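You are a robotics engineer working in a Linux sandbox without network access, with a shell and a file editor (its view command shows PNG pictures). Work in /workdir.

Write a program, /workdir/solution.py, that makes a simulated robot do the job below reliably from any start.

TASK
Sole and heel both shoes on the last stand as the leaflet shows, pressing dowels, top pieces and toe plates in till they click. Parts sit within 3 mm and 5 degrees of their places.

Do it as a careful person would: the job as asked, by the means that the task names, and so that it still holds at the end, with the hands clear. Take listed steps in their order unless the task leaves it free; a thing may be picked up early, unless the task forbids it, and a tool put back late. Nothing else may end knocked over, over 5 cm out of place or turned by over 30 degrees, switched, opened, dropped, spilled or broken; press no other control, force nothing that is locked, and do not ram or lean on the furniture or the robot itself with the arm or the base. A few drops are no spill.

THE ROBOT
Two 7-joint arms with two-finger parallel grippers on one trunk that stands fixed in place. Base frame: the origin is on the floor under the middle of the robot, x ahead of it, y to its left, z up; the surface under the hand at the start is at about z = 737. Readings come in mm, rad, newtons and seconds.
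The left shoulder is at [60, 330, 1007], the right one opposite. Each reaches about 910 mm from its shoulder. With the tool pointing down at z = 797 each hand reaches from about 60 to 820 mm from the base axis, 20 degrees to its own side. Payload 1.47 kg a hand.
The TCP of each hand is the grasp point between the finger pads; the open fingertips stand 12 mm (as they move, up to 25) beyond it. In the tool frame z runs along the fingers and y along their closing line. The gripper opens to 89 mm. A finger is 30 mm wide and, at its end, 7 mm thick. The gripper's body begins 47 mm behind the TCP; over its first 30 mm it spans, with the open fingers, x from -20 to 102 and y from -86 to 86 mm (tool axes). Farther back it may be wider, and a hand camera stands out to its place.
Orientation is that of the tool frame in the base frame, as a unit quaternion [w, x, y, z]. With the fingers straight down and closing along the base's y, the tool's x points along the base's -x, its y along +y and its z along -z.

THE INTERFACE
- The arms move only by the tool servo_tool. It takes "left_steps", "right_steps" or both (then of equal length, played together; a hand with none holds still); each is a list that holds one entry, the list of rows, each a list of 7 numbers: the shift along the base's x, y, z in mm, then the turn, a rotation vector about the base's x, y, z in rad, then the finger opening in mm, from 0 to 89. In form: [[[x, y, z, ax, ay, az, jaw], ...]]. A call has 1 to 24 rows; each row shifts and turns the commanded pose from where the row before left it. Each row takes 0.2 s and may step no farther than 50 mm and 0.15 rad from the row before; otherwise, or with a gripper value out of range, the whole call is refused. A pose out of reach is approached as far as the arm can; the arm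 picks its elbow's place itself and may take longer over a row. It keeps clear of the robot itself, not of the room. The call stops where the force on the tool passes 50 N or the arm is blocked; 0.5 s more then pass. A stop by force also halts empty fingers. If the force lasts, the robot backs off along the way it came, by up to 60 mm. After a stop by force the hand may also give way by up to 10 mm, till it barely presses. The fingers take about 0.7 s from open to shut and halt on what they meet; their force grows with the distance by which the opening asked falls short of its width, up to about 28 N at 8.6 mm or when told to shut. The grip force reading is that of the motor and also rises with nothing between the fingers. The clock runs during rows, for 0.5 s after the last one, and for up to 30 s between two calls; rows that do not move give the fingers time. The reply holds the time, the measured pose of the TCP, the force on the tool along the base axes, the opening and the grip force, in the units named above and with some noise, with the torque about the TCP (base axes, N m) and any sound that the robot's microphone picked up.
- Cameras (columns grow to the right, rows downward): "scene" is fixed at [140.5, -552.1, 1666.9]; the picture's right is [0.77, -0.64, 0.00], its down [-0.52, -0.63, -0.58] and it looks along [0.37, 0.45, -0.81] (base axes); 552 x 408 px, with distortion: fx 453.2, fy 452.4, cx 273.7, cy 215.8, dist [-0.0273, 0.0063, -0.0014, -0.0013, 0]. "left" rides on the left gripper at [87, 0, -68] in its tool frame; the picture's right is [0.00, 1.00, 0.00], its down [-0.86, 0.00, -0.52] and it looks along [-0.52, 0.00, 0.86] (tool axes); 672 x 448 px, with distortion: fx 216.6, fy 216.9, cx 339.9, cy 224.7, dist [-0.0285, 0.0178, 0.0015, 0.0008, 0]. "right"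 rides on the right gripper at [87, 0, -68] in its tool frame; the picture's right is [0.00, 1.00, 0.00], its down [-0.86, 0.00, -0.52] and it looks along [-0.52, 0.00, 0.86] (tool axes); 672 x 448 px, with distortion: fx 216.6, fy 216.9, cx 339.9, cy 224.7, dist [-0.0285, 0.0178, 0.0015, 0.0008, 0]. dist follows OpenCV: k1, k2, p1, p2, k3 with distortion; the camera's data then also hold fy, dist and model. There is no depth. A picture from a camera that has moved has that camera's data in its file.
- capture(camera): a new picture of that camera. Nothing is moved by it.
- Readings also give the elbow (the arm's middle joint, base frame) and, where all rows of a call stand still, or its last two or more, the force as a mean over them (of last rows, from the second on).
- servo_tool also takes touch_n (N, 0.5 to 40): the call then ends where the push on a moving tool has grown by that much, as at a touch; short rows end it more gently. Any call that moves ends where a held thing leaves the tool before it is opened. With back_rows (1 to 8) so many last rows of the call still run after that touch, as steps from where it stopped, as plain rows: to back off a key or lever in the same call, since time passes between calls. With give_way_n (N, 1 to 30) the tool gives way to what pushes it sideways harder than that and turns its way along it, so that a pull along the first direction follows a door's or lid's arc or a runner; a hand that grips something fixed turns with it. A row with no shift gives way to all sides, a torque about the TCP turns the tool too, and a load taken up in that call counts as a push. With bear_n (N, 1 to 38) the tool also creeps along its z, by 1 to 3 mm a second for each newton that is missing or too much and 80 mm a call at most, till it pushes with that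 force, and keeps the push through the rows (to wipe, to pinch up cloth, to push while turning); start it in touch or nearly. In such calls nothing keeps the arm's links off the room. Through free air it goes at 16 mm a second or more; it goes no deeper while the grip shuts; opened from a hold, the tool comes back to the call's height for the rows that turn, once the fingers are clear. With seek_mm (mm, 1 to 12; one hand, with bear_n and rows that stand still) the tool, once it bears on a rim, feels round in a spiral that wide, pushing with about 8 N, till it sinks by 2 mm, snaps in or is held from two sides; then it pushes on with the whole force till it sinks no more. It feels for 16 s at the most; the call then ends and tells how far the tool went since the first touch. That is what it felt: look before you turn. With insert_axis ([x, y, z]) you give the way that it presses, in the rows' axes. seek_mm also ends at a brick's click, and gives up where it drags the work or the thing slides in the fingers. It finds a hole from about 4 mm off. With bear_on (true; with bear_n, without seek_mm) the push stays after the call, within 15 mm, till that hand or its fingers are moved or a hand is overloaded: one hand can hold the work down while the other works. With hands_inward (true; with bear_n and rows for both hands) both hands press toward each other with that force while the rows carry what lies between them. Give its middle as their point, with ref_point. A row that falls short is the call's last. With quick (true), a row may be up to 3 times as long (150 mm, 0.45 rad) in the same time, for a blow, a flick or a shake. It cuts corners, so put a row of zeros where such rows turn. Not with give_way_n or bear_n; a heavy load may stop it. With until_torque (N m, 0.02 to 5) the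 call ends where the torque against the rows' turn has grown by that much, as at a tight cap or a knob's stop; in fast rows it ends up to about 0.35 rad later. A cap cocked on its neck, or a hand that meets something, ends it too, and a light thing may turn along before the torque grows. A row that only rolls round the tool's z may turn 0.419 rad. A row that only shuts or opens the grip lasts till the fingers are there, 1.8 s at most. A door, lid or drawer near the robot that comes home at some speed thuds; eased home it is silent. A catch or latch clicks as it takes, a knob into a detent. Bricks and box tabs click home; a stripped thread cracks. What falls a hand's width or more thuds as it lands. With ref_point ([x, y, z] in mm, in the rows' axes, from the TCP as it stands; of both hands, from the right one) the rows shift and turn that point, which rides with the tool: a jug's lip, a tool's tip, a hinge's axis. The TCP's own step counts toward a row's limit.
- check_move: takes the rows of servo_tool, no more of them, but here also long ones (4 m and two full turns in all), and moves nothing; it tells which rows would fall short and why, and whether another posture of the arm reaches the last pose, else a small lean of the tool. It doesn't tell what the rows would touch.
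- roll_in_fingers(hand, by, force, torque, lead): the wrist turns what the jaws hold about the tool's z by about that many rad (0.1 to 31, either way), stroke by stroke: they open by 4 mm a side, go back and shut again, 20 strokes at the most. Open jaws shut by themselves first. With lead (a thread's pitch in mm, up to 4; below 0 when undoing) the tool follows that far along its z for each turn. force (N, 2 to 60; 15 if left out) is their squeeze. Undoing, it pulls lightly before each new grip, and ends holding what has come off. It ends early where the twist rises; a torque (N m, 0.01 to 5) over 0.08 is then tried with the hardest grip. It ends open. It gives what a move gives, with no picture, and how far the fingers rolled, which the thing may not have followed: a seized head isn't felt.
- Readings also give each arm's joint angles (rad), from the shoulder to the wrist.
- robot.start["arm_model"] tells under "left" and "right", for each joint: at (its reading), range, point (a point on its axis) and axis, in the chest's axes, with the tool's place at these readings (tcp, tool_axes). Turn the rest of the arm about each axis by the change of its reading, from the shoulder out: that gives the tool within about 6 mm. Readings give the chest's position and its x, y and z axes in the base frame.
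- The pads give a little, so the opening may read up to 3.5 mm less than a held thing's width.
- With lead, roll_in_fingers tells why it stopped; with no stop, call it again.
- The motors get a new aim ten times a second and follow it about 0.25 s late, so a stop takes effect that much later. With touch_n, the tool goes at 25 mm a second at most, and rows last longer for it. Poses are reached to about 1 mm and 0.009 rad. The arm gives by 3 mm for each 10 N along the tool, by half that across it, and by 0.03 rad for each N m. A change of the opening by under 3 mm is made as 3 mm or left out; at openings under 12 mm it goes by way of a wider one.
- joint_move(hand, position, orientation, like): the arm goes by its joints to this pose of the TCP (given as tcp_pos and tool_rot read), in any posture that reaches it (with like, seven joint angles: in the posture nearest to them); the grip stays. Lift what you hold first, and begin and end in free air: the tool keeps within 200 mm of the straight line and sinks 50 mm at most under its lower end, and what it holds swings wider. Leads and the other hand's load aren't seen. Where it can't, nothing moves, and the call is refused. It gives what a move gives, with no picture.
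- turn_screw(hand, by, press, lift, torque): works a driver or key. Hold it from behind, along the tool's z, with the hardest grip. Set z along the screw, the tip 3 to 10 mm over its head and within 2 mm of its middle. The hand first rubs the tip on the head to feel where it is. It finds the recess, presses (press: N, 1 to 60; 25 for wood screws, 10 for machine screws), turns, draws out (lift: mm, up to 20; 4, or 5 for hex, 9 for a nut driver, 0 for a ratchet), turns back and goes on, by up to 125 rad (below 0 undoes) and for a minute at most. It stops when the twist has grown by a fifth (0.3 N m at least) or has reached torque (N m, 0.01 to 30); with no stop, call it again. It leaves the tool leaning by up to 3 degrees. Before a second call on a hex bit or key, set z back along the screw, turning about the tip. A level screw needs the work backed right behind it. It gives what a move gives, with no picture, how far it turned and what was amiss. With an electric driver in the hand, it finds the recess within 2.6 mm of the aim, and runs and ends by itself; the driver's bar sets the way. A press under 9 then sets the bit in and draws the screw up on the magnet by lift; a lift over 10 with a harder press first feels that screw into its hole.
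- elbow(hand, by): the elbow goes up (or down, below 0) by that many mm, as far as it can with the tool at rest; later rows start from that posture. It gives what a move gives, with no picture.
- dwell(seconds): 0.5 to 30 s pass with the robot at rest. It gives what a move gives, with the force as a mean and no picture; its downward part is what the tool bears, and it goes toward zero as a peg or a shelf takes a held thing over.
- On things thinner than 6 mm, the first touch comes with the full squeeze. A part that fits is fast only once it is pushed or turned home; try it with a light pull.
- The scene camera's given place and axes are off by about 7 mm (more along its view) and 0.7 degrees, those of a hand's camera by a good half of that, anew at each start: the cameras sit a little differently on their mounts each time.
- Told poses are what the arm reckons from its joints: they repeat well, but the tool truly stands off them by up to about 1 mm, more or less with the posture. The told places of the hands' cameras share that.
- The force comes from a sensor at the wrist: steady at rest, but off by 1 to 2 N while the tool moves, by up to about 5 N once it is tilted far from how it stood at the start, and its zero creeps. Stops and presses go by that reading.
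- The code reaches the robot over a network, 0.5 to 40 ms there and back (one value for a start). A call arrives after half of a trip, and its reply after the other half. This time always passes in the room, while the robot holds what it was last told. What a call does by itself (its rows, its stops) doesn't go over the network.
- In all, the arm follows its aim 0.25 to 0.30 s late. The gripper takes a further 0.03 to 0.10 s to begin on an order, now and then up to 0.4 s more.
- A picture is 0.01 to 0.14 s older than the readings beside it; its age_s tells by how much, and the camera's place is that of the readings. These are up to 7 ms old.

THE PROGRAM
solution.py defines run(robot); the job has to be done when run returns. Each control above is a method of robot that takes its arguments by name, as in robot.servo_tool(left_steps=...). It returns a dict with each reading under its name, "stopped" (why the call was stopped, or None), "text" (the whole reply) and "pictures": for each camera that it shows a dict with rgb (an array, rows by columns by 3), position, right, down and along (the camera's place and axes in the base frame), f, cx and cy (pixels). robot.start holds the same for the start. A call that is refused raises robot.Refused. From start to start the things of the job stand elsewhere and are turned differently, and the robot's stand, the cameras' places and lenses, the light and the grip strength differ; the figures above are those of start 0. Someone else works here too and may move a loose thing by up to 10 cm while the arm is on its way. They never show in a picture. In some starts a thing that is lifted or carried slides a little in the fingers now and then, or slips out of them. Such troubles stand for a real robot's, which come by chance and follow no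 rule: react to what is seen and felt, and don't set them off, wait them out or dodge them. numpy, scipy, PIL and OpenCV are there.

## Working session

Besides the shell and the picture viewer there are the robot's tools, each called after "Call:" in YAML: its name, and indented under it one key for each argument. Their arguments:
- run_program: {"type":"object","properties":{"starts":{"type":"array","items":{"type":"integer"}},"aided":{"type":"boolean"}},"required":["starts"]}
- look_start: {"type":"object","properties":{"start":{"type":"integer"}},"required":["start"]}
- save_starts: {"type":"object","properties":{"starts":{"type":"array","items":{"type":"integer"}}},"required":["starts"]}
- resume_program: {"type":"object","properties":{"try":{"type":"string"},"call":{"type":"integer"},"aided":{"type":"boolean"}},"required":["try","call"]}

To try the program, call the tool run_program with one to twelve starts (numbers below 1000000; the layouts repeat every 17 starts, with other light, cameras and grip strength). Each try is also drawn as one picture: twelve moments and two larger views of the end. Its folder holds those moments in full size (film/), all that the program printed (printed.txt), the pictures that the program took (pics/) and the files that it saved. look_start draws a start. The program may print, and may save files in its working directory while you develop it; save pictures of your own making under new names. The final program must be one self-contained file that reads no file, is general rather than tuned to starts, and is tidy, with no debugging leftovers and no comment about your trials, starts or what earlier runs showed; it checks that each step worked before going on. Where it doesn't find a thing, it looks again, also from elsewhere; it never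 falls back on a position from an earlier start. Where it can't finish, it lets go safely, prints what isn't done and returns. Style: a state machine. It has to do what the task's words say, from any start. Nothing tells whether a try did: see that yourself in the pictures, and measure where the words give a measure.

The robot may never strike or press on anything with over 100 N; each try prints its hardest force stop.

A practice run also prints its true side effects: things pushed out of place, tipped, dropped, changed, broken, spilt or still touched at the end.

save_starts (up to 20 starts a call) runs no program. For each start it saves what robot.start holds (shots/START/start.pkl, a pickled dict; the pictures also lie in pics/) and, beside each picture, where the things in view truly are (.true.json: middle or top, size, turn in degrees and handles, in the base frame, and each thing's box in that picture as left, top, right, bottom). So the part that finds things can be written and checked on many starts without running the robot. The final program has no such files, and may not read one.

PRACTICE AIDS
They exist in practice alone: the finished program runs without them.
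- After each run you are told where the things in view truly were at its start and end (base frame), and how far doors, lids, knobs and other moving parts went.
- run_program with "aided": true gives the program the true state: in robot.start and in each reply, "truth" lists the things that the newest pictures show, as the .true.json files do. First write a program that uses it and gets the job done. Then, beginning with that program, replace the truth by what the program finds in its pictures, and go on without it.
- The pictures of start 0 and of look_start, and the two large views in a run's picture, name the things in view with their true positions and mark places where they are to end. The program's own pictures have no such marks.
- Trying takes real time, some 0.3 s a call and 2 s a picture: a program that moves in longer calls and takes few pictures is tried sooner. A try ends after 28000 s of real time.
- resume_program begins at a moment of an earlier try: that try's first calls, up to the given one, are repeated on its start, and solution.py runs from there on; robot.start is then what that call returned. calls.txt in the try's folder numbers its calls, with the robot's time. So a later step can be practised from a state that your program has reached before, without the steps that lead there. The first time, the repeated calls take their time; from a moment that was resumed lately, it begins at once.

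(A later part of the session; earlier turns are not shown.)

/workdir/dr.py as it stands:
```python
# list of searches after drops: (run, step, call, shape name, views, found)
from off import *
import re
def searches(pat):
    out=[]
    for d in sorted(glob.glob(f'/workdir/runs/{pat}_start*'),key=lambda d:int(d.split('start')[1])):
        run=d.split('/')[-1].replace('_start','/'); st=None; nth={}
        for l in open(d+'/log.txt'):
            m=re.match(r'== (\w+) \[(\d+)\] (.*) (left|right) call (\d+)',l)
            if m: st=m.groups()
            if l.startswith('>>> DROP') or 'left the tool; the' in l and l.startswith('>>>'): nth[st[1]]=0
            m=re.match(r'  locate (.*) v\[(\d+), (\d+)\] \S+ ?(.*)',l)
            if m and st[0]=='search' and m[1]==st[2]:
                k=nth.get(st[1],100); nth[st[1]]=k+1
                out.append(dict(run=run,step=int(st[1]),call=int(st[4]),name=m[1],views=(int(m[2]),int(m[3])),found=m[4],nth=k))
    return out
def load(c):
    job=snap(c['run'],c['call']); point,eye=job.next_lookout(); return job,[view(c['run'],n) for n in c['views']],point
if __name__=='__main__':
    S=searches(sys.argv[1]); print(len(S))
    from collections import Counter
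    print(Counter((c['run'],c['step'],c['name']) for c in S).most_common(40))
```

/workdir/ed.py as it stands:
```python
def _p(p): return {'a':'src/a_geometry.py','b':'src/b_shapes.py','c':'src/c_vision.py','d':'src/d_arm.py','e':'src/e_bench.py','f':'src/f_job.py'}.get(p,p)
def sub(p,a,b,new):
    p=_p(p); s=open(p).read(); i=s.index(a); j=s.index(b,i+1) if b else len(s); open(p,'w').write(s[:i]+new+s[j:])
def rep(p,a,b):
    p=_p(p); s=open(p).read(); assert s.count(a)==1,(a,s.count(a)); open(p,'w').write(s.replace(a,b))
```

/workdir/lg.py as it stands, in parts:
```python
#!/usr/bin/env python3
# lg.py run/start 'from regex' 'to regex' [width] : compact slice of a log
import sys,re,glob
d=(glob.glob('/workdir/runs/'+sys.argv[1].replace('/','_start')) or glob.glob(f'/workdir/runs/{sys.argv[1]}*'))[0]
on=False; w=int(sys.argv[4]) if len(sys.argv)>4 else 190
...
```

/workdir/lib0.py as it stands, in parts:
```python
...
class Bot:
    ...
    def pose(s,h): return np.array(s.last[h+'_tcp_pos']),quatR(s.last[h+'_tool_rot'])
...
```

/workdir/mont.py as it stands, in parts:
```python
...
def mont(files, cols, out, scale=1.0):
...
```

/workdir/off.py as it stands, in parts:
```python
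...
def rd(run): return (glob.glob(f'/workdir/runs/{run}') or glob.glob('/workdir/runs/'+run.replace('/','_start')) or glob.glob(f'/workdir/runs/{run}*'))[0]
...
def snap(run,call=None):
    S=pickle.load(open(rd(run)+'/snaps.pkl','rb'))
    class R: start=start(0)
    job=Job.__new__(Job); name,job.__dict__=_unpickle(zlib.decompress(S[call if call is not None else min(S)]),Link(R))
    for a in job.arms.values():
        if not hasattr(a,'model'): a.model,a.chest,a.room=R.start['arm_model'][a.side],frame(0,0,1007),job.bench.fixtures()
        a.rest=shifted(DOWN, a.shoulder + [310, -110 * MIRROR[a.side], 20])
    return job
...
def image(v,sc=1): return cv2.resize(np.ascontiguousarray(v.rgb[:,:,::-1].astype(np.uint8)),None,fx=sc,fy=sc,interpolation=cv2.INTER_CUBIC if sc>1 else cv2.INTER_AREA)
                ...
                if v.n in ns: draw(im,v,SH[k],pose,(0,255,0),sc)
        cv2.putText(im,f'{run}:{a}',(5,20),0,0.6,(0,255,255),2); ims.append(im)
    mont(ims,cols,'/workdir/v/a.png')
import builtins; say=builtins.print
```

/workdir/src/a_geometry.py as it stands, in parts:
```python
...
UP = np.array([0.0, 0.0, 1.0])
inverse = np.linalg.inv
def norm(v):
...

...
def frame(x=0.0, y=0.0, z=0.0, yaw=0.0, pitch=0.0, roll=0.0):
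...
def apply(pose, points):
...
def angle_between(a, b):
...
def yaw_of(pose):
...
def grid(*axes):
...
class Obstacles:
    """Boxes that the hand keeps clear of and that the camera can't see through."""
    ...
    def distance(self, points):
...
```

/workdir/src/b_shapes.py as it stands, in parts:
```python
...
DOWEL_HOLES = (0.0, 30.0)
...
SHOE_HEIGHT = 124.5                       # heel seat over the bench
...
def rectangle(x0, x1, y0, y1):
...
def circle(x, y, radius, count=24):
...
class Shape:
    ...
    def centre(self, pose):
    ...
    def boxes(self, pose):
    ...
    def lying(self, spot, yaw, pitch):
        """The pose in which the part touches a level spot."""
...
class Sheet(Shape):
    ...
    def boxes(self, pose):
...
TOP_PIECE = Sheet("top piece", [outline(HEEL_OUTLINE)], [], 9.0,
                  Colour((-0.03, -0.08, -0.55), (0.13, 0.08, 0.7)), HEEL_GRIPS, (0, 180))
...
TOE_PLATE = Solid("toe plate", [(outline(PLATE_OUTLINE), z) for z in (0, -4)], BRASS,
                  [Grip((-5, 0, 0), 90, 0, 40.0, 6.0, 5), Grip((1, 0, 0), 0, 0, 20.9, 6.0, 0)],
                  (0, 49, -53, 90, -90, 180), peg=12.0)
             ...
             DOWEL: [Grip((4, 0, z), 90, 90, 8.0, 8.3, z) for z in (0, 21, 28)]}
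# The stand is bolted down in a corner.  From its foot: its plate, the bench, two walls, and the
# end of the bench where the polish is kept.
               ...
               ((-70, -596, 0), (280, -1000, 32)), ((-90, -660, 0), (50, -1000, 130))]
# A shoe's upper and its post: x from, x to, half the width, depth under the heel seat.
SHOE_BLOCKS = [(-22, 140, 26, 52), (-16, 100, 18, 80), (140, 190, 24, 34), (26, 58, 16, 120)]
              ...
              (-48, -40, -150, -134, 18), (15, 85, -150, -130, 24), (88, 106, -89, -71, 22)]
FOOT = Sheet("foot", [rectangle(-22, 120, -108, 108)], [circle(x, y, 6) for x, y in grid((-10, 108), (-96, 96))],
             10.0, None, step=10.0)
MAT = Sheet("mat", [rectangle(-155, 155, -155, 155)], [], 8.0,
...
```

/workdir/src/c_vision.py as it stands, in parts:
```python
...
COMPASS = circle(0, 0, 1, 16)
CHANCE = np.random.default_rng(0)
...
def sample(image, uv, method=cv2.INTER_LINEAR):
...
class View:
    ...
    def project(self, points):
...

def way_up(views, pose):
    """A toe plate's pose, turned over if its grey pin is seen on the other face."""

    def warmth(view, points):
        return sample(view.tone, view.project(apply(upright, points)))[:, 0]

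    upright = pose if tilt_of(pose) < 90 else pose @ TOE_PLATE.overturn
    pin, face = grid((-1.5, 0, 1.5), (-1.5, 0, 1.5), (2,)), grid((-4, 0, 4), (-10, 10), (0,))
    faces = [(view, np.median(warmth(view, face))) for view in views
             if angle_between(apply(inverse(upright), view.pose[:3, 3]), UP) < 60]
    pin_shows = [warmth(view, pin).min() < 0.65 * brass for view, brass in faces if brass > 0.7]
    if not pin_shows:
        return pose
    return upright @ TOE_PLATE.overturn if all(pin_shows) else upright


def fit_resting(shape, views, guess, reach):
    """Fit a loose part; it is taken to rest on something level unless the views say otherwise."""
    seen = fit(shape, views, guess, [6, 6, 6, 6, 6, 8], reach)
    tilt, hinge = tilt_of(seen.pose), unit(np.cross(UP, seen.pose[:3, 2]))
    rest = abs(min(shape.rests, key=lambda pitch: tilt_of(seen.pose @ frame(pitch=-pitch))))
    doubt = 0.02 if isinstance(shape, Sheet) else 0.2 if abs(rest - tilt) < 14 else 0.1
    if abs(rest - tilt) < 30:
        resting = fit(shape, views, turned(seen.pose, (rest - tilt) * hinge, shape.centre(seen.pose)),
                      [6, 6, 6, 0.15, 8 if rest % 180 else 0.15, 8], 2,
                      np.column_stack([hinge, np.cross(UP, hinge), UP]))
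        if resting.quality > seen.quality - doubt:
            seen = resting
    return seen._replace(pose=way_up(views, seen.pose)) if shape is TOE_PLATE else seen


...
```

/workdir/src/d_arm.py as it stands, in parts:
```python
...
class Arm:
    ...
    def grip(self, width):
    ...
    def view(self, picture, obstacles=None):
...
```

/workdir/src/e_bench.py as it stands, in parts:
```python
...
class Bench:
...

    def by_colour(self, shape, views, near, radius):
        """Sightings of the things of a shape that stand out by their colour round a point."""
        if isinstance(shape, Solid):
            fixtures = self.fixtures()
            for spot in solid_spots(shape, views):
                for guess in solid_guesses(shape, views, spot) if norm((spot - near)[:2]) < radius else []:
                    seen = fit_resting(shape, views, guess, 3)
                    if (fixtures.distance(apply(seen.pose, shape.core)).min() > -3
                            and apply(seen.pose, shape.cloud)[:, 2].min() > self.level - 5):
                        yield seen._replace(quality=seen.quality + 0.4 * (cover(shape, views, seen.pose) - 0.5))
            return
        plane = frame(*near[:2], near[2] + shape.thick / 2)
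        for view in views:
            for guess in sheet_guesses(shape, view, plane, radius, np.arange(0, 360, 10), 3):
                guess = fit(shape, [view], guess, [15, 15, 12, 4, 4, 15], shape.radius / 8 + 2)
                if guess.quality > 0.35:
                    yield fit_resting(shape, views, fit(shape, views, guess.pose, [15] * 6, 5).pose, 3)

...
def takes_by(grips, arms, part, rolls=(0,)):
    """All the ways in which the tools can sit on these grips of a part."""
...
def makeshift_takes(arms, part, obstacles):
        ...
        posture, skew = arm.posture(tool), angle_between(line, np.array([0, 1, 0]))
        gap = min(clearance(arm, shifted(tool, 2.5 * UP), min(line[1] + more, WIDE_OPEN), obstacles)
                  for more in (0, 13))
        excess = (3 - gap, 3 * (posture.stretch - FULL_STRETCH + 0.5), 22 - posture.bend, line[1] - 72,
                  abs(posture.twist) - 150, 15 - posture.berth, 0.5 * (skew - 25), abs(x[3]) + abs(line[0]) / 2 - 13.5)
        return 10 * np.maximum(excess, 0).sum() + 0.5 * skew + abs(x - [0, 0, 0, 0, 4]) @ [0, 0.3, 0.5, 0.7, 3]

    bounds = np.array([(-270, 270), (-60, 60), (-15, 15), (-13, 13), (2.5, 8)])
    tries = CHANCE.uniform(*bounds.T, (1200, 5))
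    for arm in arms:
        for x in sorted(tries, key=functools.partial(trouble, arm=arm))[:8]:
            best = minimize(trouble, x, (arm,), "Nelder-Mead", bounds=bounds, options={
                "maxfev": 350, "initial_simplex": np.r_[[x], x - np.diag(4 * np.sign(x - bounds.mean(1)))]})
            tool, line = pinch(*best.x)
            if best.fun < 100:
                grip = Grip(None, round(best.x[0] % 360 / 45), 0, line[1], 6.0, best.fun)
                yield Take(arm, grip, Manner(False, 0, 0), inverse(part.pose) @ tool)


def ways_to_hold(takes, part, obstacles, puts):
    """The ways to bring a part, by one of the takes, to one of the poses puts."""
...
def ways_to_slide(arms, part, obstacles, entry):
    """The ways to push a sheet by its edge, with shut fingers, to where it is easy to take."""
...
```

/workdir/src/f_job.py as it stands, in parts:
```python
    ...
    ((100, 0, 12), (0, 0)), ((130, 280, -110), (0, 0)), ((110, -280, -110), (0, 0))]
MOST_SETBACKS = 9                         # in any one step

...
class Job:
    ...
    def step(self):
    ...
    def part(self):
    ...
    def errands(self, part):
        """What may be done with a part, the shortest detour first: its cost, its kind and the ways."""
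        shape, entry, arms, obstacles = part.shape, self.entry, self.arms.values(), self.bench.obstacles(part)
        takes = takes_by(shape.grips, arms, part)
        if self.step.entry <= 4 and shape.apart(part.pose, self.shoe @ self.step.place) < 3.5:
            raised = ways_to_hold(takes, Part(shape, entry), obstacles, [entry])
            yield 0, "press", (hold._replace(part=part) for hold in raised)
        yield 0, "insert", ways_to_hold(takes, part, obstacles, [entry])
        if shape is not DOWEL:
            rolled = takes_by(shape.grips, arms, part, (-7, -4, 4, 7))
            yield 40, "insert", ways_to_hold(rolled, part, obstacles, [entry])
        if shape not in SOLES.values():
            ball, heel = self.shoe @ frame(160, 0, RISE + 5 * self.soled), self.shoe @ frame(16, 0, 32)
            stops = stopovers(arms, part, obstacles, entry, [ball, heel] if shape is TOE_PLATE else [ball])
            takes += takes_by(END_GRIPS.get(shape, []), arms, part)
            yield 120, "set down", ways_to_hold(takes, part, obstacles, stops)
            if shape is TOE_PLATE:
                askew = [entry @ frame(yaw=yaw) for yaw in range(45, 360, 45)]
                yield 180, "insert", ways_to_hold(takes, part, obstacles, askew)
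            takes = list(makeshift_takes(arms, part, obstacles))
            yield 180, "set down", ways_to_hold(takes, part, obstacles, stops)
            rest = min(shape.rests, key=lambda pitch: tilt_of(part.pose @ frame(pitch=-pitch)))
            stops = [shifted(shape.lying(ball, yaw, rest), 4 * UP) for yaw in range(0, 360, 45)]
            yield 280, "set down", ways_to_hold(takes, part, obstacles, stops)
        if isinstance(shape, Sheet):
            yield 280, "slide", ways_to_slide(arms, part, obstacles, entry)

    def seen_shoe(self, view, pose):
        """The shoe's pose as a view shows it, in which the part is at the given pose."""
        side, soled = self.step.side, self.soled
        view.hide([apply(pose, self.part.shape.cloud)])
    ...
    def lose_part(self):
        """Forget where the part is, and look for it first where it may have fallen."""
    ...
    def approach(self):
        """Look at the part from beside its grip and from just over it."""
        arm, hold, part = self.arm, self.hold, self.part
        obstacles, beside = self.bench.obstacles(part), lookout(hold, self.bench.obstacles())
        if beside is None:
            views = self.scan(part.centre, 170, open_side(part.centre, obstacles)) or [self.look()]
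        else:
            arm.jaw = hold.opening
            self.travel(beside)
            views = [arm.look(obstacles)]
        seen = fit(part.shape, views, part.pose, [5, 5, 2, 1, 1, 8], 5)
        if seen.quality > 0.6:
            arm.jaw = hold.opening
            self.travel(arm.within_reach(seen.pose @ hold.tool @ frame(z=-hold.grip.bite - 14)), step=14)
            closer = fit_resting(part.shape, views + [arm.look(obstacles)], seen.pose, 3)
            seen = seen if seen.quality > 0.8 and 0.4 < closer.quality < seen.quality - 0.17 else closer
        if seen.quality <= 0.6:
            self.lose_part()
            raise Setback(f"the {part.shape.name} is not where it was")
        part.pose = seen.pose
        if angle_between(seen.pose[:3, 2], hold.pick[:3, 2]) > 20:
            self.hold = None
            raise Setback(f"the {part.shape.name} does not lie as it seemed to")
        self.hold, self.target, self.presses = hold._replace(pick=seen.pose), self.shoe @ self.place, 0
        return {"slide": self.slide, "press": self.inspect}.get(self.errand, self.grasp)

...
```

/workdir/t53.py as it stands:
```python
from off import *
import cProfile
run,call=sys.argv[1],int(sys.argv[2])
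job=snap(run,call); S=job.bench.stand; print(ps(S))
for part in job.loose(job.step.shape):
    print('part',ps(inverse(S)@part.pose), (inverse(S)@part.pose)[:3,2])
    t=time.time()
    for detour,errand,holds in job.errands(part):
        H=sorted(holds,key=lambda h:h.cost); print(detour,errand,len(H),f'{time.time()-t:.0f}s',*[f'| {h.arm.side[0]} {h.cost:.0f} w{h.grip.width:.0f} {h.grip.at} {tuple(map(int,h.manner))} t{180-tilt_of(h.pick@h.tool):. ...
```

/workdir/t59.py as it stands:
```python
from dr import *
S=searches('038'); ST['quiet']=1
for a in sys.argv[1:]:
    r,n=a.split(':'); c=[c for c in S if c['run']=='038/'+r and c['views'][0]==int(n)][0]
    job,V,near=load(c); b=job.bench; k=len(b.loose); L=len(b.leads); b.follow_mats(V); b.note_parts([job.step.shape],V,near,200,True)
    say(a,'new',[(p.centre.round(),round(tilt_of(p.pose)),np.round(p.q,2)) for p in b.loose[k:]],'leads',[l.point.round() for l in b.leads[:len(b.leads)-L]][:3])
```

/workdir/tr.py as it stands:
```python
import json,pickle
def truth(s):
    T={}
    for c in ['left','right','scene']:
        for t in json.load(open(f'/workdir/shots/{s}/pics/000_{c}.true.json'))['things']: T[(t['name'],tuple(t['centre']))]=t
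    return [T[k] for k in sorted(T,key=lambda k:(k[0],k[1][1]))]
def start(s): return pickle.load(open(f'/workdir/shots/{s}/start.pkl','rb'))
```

```bash
cd /workdir && cat > e6.py <<'E'
from ed import *
sub('c','def way_up(','def fit_resting','''def pin_shows(view, face):
    """Whether a toe plate's grey pin stands on the face that has this pose; None where one can't tell."""
    pin, brass = (sample(view.tone, view.project(apply(face, points)))[:, 0]
                  for points in (grid((-1.5, 0, 1.5), (-1.5, 0, 1.5), (2,)), grid((-4, 0, 4), (-10, 10), (0,))))
    return pin.min() < 0.65 * np.median(brass) if np.median(brass) > 0.7 else None


def holes_show(view, face):
    """Whether a top piece's two dark holes lie in the face that has this pose."""
    middles = np.concatenate([grid(x + np.arange(-3, 4), np.arange(-3, 4), (0,)) for x in DOWEL_HOLES])
    rings = (middles[:, None] + radius * COMPASS @ np.eye(2, 3) for radius in (2, 7))
    inside, outside = (sample(view.tone, view.project(apply(face, ring)))[..., 2] for ring in rings)
    return (np.percentile(outside, 25, 1) - inside.mean(1)).reshape(2, -1).max(1).min() > 0.18


def way_up(shape, views, pose):
    """The pose, or the same turned over, by the marks that a part has on its underside."""
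    face = pose if apply(inverse(pose), views[-1].pose[:3, 3])[2] > 0 else pose @ shape.overturn
    facing = [view for view in views if angle_between(apply(inverse(face), view.pose[:3, 3]), UP) < 60]
    if shape is TOP_PIECE and facing:
        return face @ shape.overturn if any(holes_show(view, face) for view in facing) else face
    pins = [pin_shows(view, face) for view in facing if shape is TOE_PLATE]
    return face if False in pins else face @ shape.overturn if True in pins else pose


''')
rep('c','''    return seen._replace(pose=way_up(views, seen.pose)) if shape is TOE_PLATE else seen''','''    return seen._replace(pose=way_up(shape, views, seen.pose))''')
E
python3 e6.py; python3 t59.py 9:190 9:162 9:200 9:231 9:227| grep -v locate | cut -c1-100; (python3 t53.py 038/14 431; python3 t53.py 038/5 726; python3 t53.py 038/7 381;) > o1.txt & (python3 t53.py 038/14 1332; python3 t53.py 038/0 112;python3 t53.py 038/0 544) > o2.txt; wait; cat o1.txt o2.txt | cut -c5-170
```

```text
9:190 new [(array([485., 286., 750.]), 12, array([0.75, 1.  ]))] leads []
9:162 new [(array([497., 124., 896.]), 8, array([0.69, 1.  ]))] leads []
9:200 new [(array([491., -10., 897.]), 178, array([0.67, 1.  ]))] leads []
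9:231 new [(array([645., 109., 898.]), 90, array([0.98, 1.  ]))] leads [array([644., 108., 881.]), a
9:227 new [(array([443., 152., 744.]), 180, array([0.87, 0.62]))] leads [array([502., 105., 881.]), 
[486.37  50.94 854.76] yaw -5.8 tilt 0.0
part [  56.76 -310.53 -111.23] yaw -66.3 tilt 90.0 [0.92 0.4  0.  ]
0 insert 0 1s
120 set down 0 15s
180 set down 0 29s
280 set down 0 30s
[455.29 -17.88 855.52] yaw -0.1 tilt 0.0
part [   6.76   80.82 -108.66] yaw -31.1 tilt 90.0 [0.67 0.74 0.  ]
0 insert 0 1s
120 set down 14 19s | l 135 w8 (4, 0, 28) (0, 180, 24, 0) t38/24 | l 149 w8 (4, 0, 28) (0, 180, 32, 0) t43/32
180 set down 0 34s
280 set down 0 34s
[355.15   8.01 860.36] yaw 2.9 tilt 0.0
part [  47.8    93.15 -107.79] yaw -122.9 tilt 90.0 [-0.84  0.54  0.  ]
0 insert 2 1s | r 201 w8 (4, 0, 12) (0, 180, 32, 0) t44/58 | r 296 w8 (4, 0, 12) (0, 0, -32, 0) t44/58
120 set down 32 28s | l 95 w8 (4, 0, 21) (0, 0, -16, 0) t35/16 | l 97 w8 (4, 0, 21) (0, 180, 8, 0) t32/8
180 set down 0 46s
280 set down 10 48s | l 192 w39 None (0, 0, 0, 0) t23/22 | r 211 w38 None (0, 0, 0, 0) t26/25
[486.37  50.94 854.76] yaw -5.8 tilt 0.0
part [ 138.4  -113.67 -113.08] yaw -172.4 tilt 53.0 [0.78 0.18 0.6 ]
0 insert 0 0s
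40 insert 0 0s
120 set down 0 4s
180 insert 0 4s
180 set down 0 18s
280 set down 0 18s
[397.22  40.43 859.75] yaw -4.0 tilt 0.0
part [  72.8  -121.82 -120.79] yaw -0.9 tilt 0.0 [-0.  0.  1.]
0 insert 0 1s
40 insert 0 3s
120 set down 0 14s
180 set down 5 30s | r 385 w66 None (0, 0, 0, 0) t21/21 | l 390 w66 None (0, 0, 0, 0) t21/21
280 set down 5 31s | l 378 w67 None (0, 0, 0, 0) t22/22 | l 383 w67 None (0, 0, 0, 0) t22/22
280 slide 0 32s
[397.22  40.43 859.75] yaw -4.0 tilt 0.0
part [  56.37  249.2  -108.3 ] yaw 88.4 tilt 90.0 [ 1.   -0.03 -0.  ]
0 insert 0 1s
120 set down 0 19s
180 set down 0 34s
280 set down 0 34s
```

```bash
cd /workdir && cat > cs.py <<'E'
# cs.py cols half scale run:n@x,y,z ... crops round a stand-frame point
from off import *
cols,half,sc=int(sys.argv[1]),int(sys.argv[2]),float(sys.argv[3]); ims=[]
for a in sys.argv[4:]:
    if ':' in a:
        run,a=a.split(':'); S=snap(run,max(pickle.load(open(rd(run)+'/snaps.pkl','rb')))).bench.stand
    if '@' in a: a,p=a.split('@'); p=apply(S,eval(p))
    v=view(run,a); c=v.project(p); im=cv2.getRectSubPix(image(v),(2*half,2*half),tuple(map(float,c))); im=cv2.resize(im,None,fx=sc,fy=sc,interpolation=cv2.INTER_CUBIC)
    im=(255*(im/255.)**0.75).astype(np.uint8); cv2.putText(im,f'{run}:{a}',(3,14),0,0.45,(0,255,255),1); ims.append(im)
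mont(ims,cols,'/workdir/v/a.png')
E
for a in "14 7" "14 19" "7 19" "2 7"; do set -- $a; ./lg.py 038/$1 "== \w+ \[$2\]" "zzz" 120 | grep "locate.*yaw" | head -1; done
```

```text
locate dowel v[90 91] 16.0s [513.51 -267.47 744.05] yaw -70.5 tilt 90.0
locate toe plate v[236 237] 1.4s [609.33 -76.39 730.54] yaw -175.2 tilt 180.0
locate toe plate v[190 191] 1.4s [519.24 -33.27 738.99] yaw -118.8 tilt 180.0
locate dowel v[115 116] 19.8s [414.87 -104.68 872.78] yaw -45.1 tilt 89.1
```

```bash
cd /workdir && python3 cs.py 4 100 1.3 038/14:90@57,-311,-111 236@136,-114,-120 038/0:108@56,249,-108 30@73,-122,-121 038/7:190@161,-51,-120 71@48,93,-108 038/2:115@71,36,-109 038/14:51@118,-379,-106
```

```text
(no output)
```

View /workdir/v/a.png

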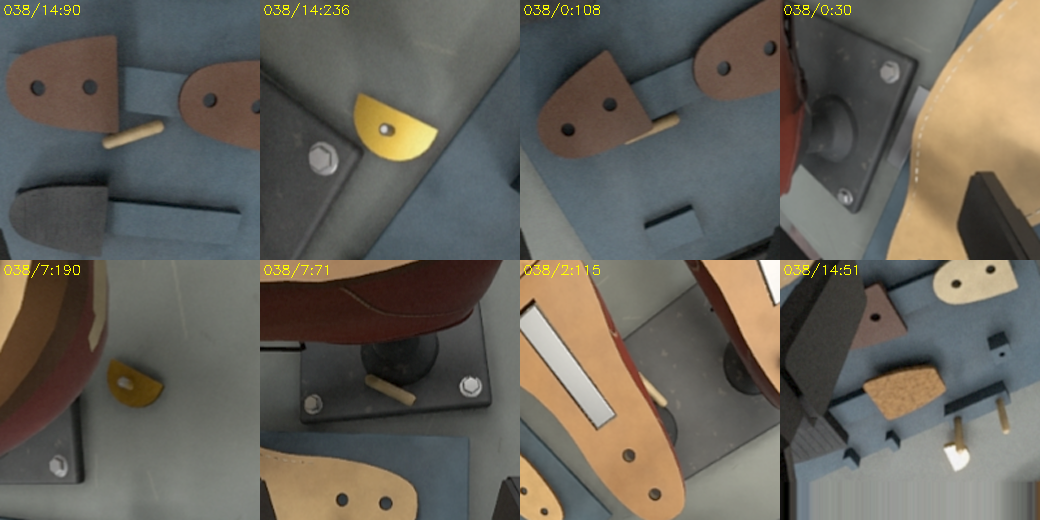

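```bash
cd /workdir && cat > t62.py <<'E'
from off import *
ims=[]
for run,n in (('038/7',71),('038/0',30),('038/2',115)):
    b=snap(run,max(pickle.load(open(rd(run)+'/snaps.pkl','rb')))).bench
    x,y=np.mgrid[140:-50:-0.6,125:-125:-0.6]; P=apply(b.stand,np.dstack([x,y,0*x-124.5+10])); v=view(run,n)
    im=cv2.remap(image(v),v.project(P).astype(np.float32),None,1); im=(255*(im/255.)**0.6).astype(np.uint8)
    for k in (-90,-60,-30,30,60,90): cv2.line(im,(int((125-k)/.6),0),(int((125-k)/.6),400),(0,255,0),1)
    for k in (12,42,72): cv2.line(im,(0,int((140-k)/.6)),(500,int((140-k)/.6)),(0,255,0),1)
    ims.append(im)
mont(ims,3,'v/a.png')
E
python3 t62.py
```

```text
(no output)
```

View /workdir/v/a.png

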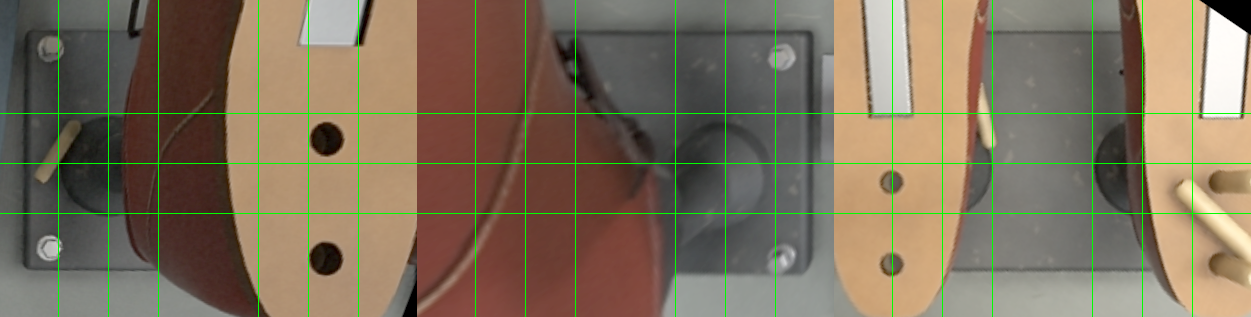

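```bash
cd /workdir && cat > e7.py <<'E'
from ed import *
sub('b','# The stand is bolted down','# A shoe\'s upper','''# The stand is bolted down in a corner.  From its foot: the bench, two walls, the end of the bench
# where the polish is kept, and the stand's plate with its bolts and flanges.
BOLTS = grid((-10, 109), (-95, 95))
ROOM_BLOCKS = [((-200, -1000, 0), (800, 1000, -200)),
               ((-600, 642, -200), (800, 1000, 1000)), ((494, -1000, -200), (800, 1000, 1000)),
               ((-70, -596, 0), (280, -1000, 32)), ((-90, -660, 0), (50, -1000, 130)),
               ((-22, -109, 0), (120, 109, 10)), ((26, -85, 0), (54, 85, 16)), ((15, -75, 0), (65, 75, 16)),
               *(((x - 6, y - 6, 0), (x + 6, y + 6, 15)) for x, y in BOLTS)]
''')
rep('b','''[rectangle(-22, 120, -108, 108)], [circle(x, y, 6) for x, y in grid((-10, 108), (-96, 96))],
             10.0''','''[rectangle(-22, 120, -109, 109)], [circle(x, y, 6) for x, y in BOLTS], 10.0''')
sub('e','''    tries = CHANCE.uniform''','''            best = minimize''','''    tries = grid(range(-180, 180, 10), range(-45, 46, 15), (0,), (-12, 0, 12), (3,)).reshape(12, -1, 5)
    for arm in arms:
        key = functools.partial(trouble, arm=arm)
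        for x in sorted((min(sector, key=key) for sector in tries), key=key)[:6]:
''')
rep('e','''np.diag(4 * np.sign(x - bounds.mean(1)))''','''np.diag(np.where(x > bounds.mean(1), 1, -1) * [5, 7, 3, 4, 1])''')
rep('e','''    def by_colour(''','''    def neighbours(self, part):
        """The loose sheets that lie close by a part, the nearest first."""
        gaps = {other: Obstacles(other.shape.boxes(other.pose)).distance(apply(part.pose, part.shape.cloud)).min()
                for other in self.loose if other is not part and isinstance(other.shape, Sheet)}
        return sorted((other for other in gaps if gaps[other] < 35), key=gaps.get)

    def free_spots(self, part):
        """The nearest poses on the open bench in which a part may be laid."""
        shape, obstacles = part.shape, self.obstacles()
        spots = apply(self.stand, grid(range(0, 400, 30), range(-540, 541, 30), (-SHOE_HEIGHT,)))
        poses = (shape.lying(frame(*spot), yaw_of(part.pose) + yaw, 0)
                 for spot in sorted(spots, key=lambda spot: norm(spot - part.centre)) for yaw in (0, -90, 90))
        return list(itertools.islice((pose for pose in poses
                                      if obstacles.distance(apply(pose, shape.cloud) + 30 * UP).min() > 29.5
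                                      and apply(inverse(self.stand) @ pose, shape.cloud)[:, 0].min() > -50), 40))

    def by_colour(''')
rep('f','''            yield 280, "slide", ways_to_slide(arms, part, obstacles, entry)
''','''            yield 280, "slide", ways_to_slide(arms, part, obstacles, entry)
        for other in self.bench.neighbours(part):
            yield 330, "set down", ways_to_hold(takes_by(other.shape.grips, arms, other), other,
                                                self.bench.obstacles(other), self.bench.free_spots(other))
''')
rep('f','''        self.lose_part()
        self.hold = None
        return self.recover''','''        if self.part.shape is self.step.shape:
            self.lose_part()
        self.hold = None
        return self.recover''')
rep('f','MOST_SETBACKS = 9 ','MOST_SETBACKS = 13')
rep('t53.py','''{h.grip.at}''','''{h.part.shape.name[:4]}{apply(inverse(S),h.part.shape.centre(h.put))[:2].round() if detour>300 else ""} {h.grip.at}''')
E
python3 e7.py; grep "== plan \[19\]" runs/038_start14/log.txt | head -2;  (python3 t53.py 038/14 431; python3 t53.py 038/5 726; python3 t53.py 038/7 381;python3 t53.py 038/12 115) > o1.txt & (python3 t53.py 038/14 1338; python3 t53.py 038/0 112;python3 t53.py 038/0 544) > o2.txt; wait; cat o1.txt o2.txt | grep -v " 0 [0-9]*s$" | cut -c5-170
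```

```text
== plan [19] toe plate left call 1332 real 5301
== plan [19] toe plate left call 1338 real 5352
[486.37  50.94 854.76] yaw -5.8 tilt 0.0
part [  56.76 -310.53 -111.23] yaw -66.3 tilt 90.0 [0.92 0.4  0.  ]
330 set down 33 41s | r 45 w64 dark[ 210. -510.] (14, 0, 0) (0, 180, 0, 0) t0/0 | r 51 w64 dark[ 210. -510.] (14, 0, 0) (0, 0, 0, 0) t0/0
330 set down 30 44s | r 42 w64 dark[ 210. -510.] (14, 0, 0) (0, 180, 0, 0) t0/0 | r 48 w64 dark[ 210. -510.] (14, 0, 0) (0, 0, 0, 0) t0/0
330 set down 33 47s | r 31 w64 top [ 210. -510.] (14, 0, 0) (0, 180, 0, 0) t0/0 | r 36 w64 top [ 210. -510.] (14, 0, 0) (0, 0, 0, 0) t0/0
[455.29 -17.88 855.52] yaw -0.1 tilt 0.0
part [   6.76   80.82 -108.66] yaw -31.1 tilt 90.0 [0.67 0.74 0.  ]
120 set down 12 26s | r 197 w8 dowe (4, 0, 28) (0, 180, 16, 0) t34/16 | l 201 w8 dowe (4, 0, 28) (0, 0, -48, 0) t48/48
[355.15   8.01 860.36] yaw 2.9 tilt 0.0
part [  47.8    93.15 -107.79] yaw -122.9 tilt 90.0 [-0.84  0.54  0.  ]
0 insert 2 2s | r 284 w8 dowe (4, 0, 12) (0, 180, 32, 0) t44/58 | r 379 w8 dowe (4, 0, 12) (0, 0, -32, 0) t44/58
120 set down 32 33s | l 95 w8 dowe (4, 0, 21) (0, 0, -16, 0) t35/16 | l 106 w8 dowe (4, 0, 28) (0, 180, 8, 0) t32/8
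280 set down 7 48s | l 163 w38 dowe None (0, 0, 0, 0) t23/22 | l 176 w39 dowe None (0, 0, 0, 0) t24/23
[ 381.19 -112.72  863.15] yaw -3.8 tilt 0.0
part [  37.63 -117.41 -121.07] yaw 0.7 tilt 0.0 [-0. -0.  1.]
180 set down 4 26s | r 238 w66 shan None (0, 0, 0, 0) t40/40 | r 346 w66 shan None (0, 0, 0, 0) t32/32
280 set down 4 26s | r 231 w66 shan None (0, 0, 0, 0) t40/40 | r 346 w66 shan None (0, 0, 0, 0) t32/32
[486.37  50.94 854.76] yaw -5.8 tilt 0.0
part [ 135.11 -114.36 -124.21] yaw -169.5 tilt 180.0 [-0. -0. -1.]
[397.22  40.43 859.75] yaw -4.0 tilt 0.0
part [  72.8  -121.82 -120.79] yaw -0.9 tilt 0.0 [-0.  0.  1.]
330 set down 58 42s | r 73 w54 sole[ 120. -510.] (68, 2.7, np.float64(3.445945945945946)) (0, 0, 16, 0) t5/5 | r 74 w54 sole[300.   0.] (68, 2.7, np.float64(3.4459459
[397.22  40.43 859.75] yaw -4.0 tilt 0.0
part [  56.37  249.2  -108.3 ] yaw 88.4 tilt 90.0 [ 1.   -0.03 -0.  ]
330 set down 32 42s | l 45 w64 dark[240. 510.] (14, 0, 0) (0, 0, 0, 0) t0/0 | l 50 w64 dark[240. 510.] (14, 0, 0) (0, 180, 0, 0) t0/0
330 set down 29 45s | l 23 w64 dark[360. 240.] (14, 0, 0) (0, 180, -8, 0) t8/8 | l 28 w64 dark[360. 240.] (14, 0, 0) (0, 0, -8, 0) t8/8
```

```bash
cd /workdir && ls && wc -l src/*.py && cat build.py && cat ed.py
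```

```text
ap.py
ba.py
build.py
bx.py
c1.py
cp.py
crop.py
cs.py
cz.py
dbg.py
dr.py
ds.py
dv.py
e1.py
e2.py
e3.py
e4.py
e5.py
e6.py
e7.py
ed.py
ex1.py
ex2.py
ex3.py
fk.py
geo.py
gl.sh
h1.py
h2.py
h3.pkl
h3.py
h4.py
lg.py
lib0.py
m0.py
m1.py
m1b.py
m2.py
m3.py
mc.out
mc.py
mont.py
o1.txt
o2.txt
off.py
parts.pkl
pics
runs
shoe11.pkl
shoe6.pkl
shots
show.py
sm.py
solution.py
src
src_v1
src_v2
src_v3
src_v4
src_v5
src_v6
stands.pkl
start0
t1.py
t10.py
t11.py
t12.py
t13.py
t14.py
t15.py
t16.py
t17.py
t18.py
t19.py
t2.py
t20.py
t21.py
t22.py
t23.py
t3.py
t30.py
t31.py
t32.py
t33.py
t34.py
t35.py
t36.py
t37.py
t38.py
t39.py
t4.py
t40.py
t41.py
t42.py
t43.py
t44.py
t45.py
t46.py
t47.py
t48.py
t49.py
t5.py
t50.py
t51.py
t52.py
t53.py
t54.py
t55.py
t56.py
t57.py
t58.py
t59.py
t6.py
t60.py
t61.py
t62.py
t7.py
t8.py
t9.py
tr.py
v
x1.py
x2.py
x3.py
x4.py
x5.py
x6.py
x7.py
x8.py
x9.py
z.py
   117 src/a_geometry.py
   291 src/b_shapes.py
   449 src/c_vision.py
   269 src/d_arm.py
   426 src/e_bench.py
   602 src/f_job.py
  2154 total
"""build.py clean | build.py "dict(...)" [run call] [extra.py]"""
import sys,glob,pickle,base64
src=''.join(open(f).read() for f in sorted(glob.glob('/workdir/src/*.py')))
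if sys.argv[1]!='clean':
    cfg=eval(sys.argv[1]); rest=sys.argv[2:]; extra=''
    if rest and rest[-1].endswith('.py'): extra=open(rest.pop()).read()
    if rest:
        S=pickle.load(open(glob.glob(f'/workdir/runs/{rest[0]}*/snaps.pkl')[0],'rb')); cfg['call']=int(rest[1]); import tr; cfg['models']=tr.start(0)['arm_model']; cfg['snap']=base64.b64encode(S[cfg['call']]).decode()
    src+=f'\nCONFIG={cfg!r}\n'+open('/workdir/dbg.py').read()+extra
if sys.argv[1]=='clean': src=''.join(l for l in src.splitlines(True) if not l.rstrip().endswith('# DEBUG'))
compile(src,'solution.py','exec'); open('/workdir/solution.py','w').write(src); print(len(src.splitlines()),'lines')
def _p(p): return {'a':'src/a_geometry.py','b':'src/b_shapes.py','c':'src/c_vision.py','d':'src/d_arm.py','e':'src/e_bench.py','f':'src/f_job.py'}.get(p,p)
def sub(p,a,b,new):
    p=_p(p); s=open(p).read(); i=s.index(a); j=s.index(b,i+1) if b else len(s); open(p,'w').write(s[:i]+new+s[j:])
def rep(p,a,b):
    p=_p(p); s=open(p).read(); assert s.count(a)==1,(a,s.count(a)); open(p,'w').write(s.replace(a,b))
```

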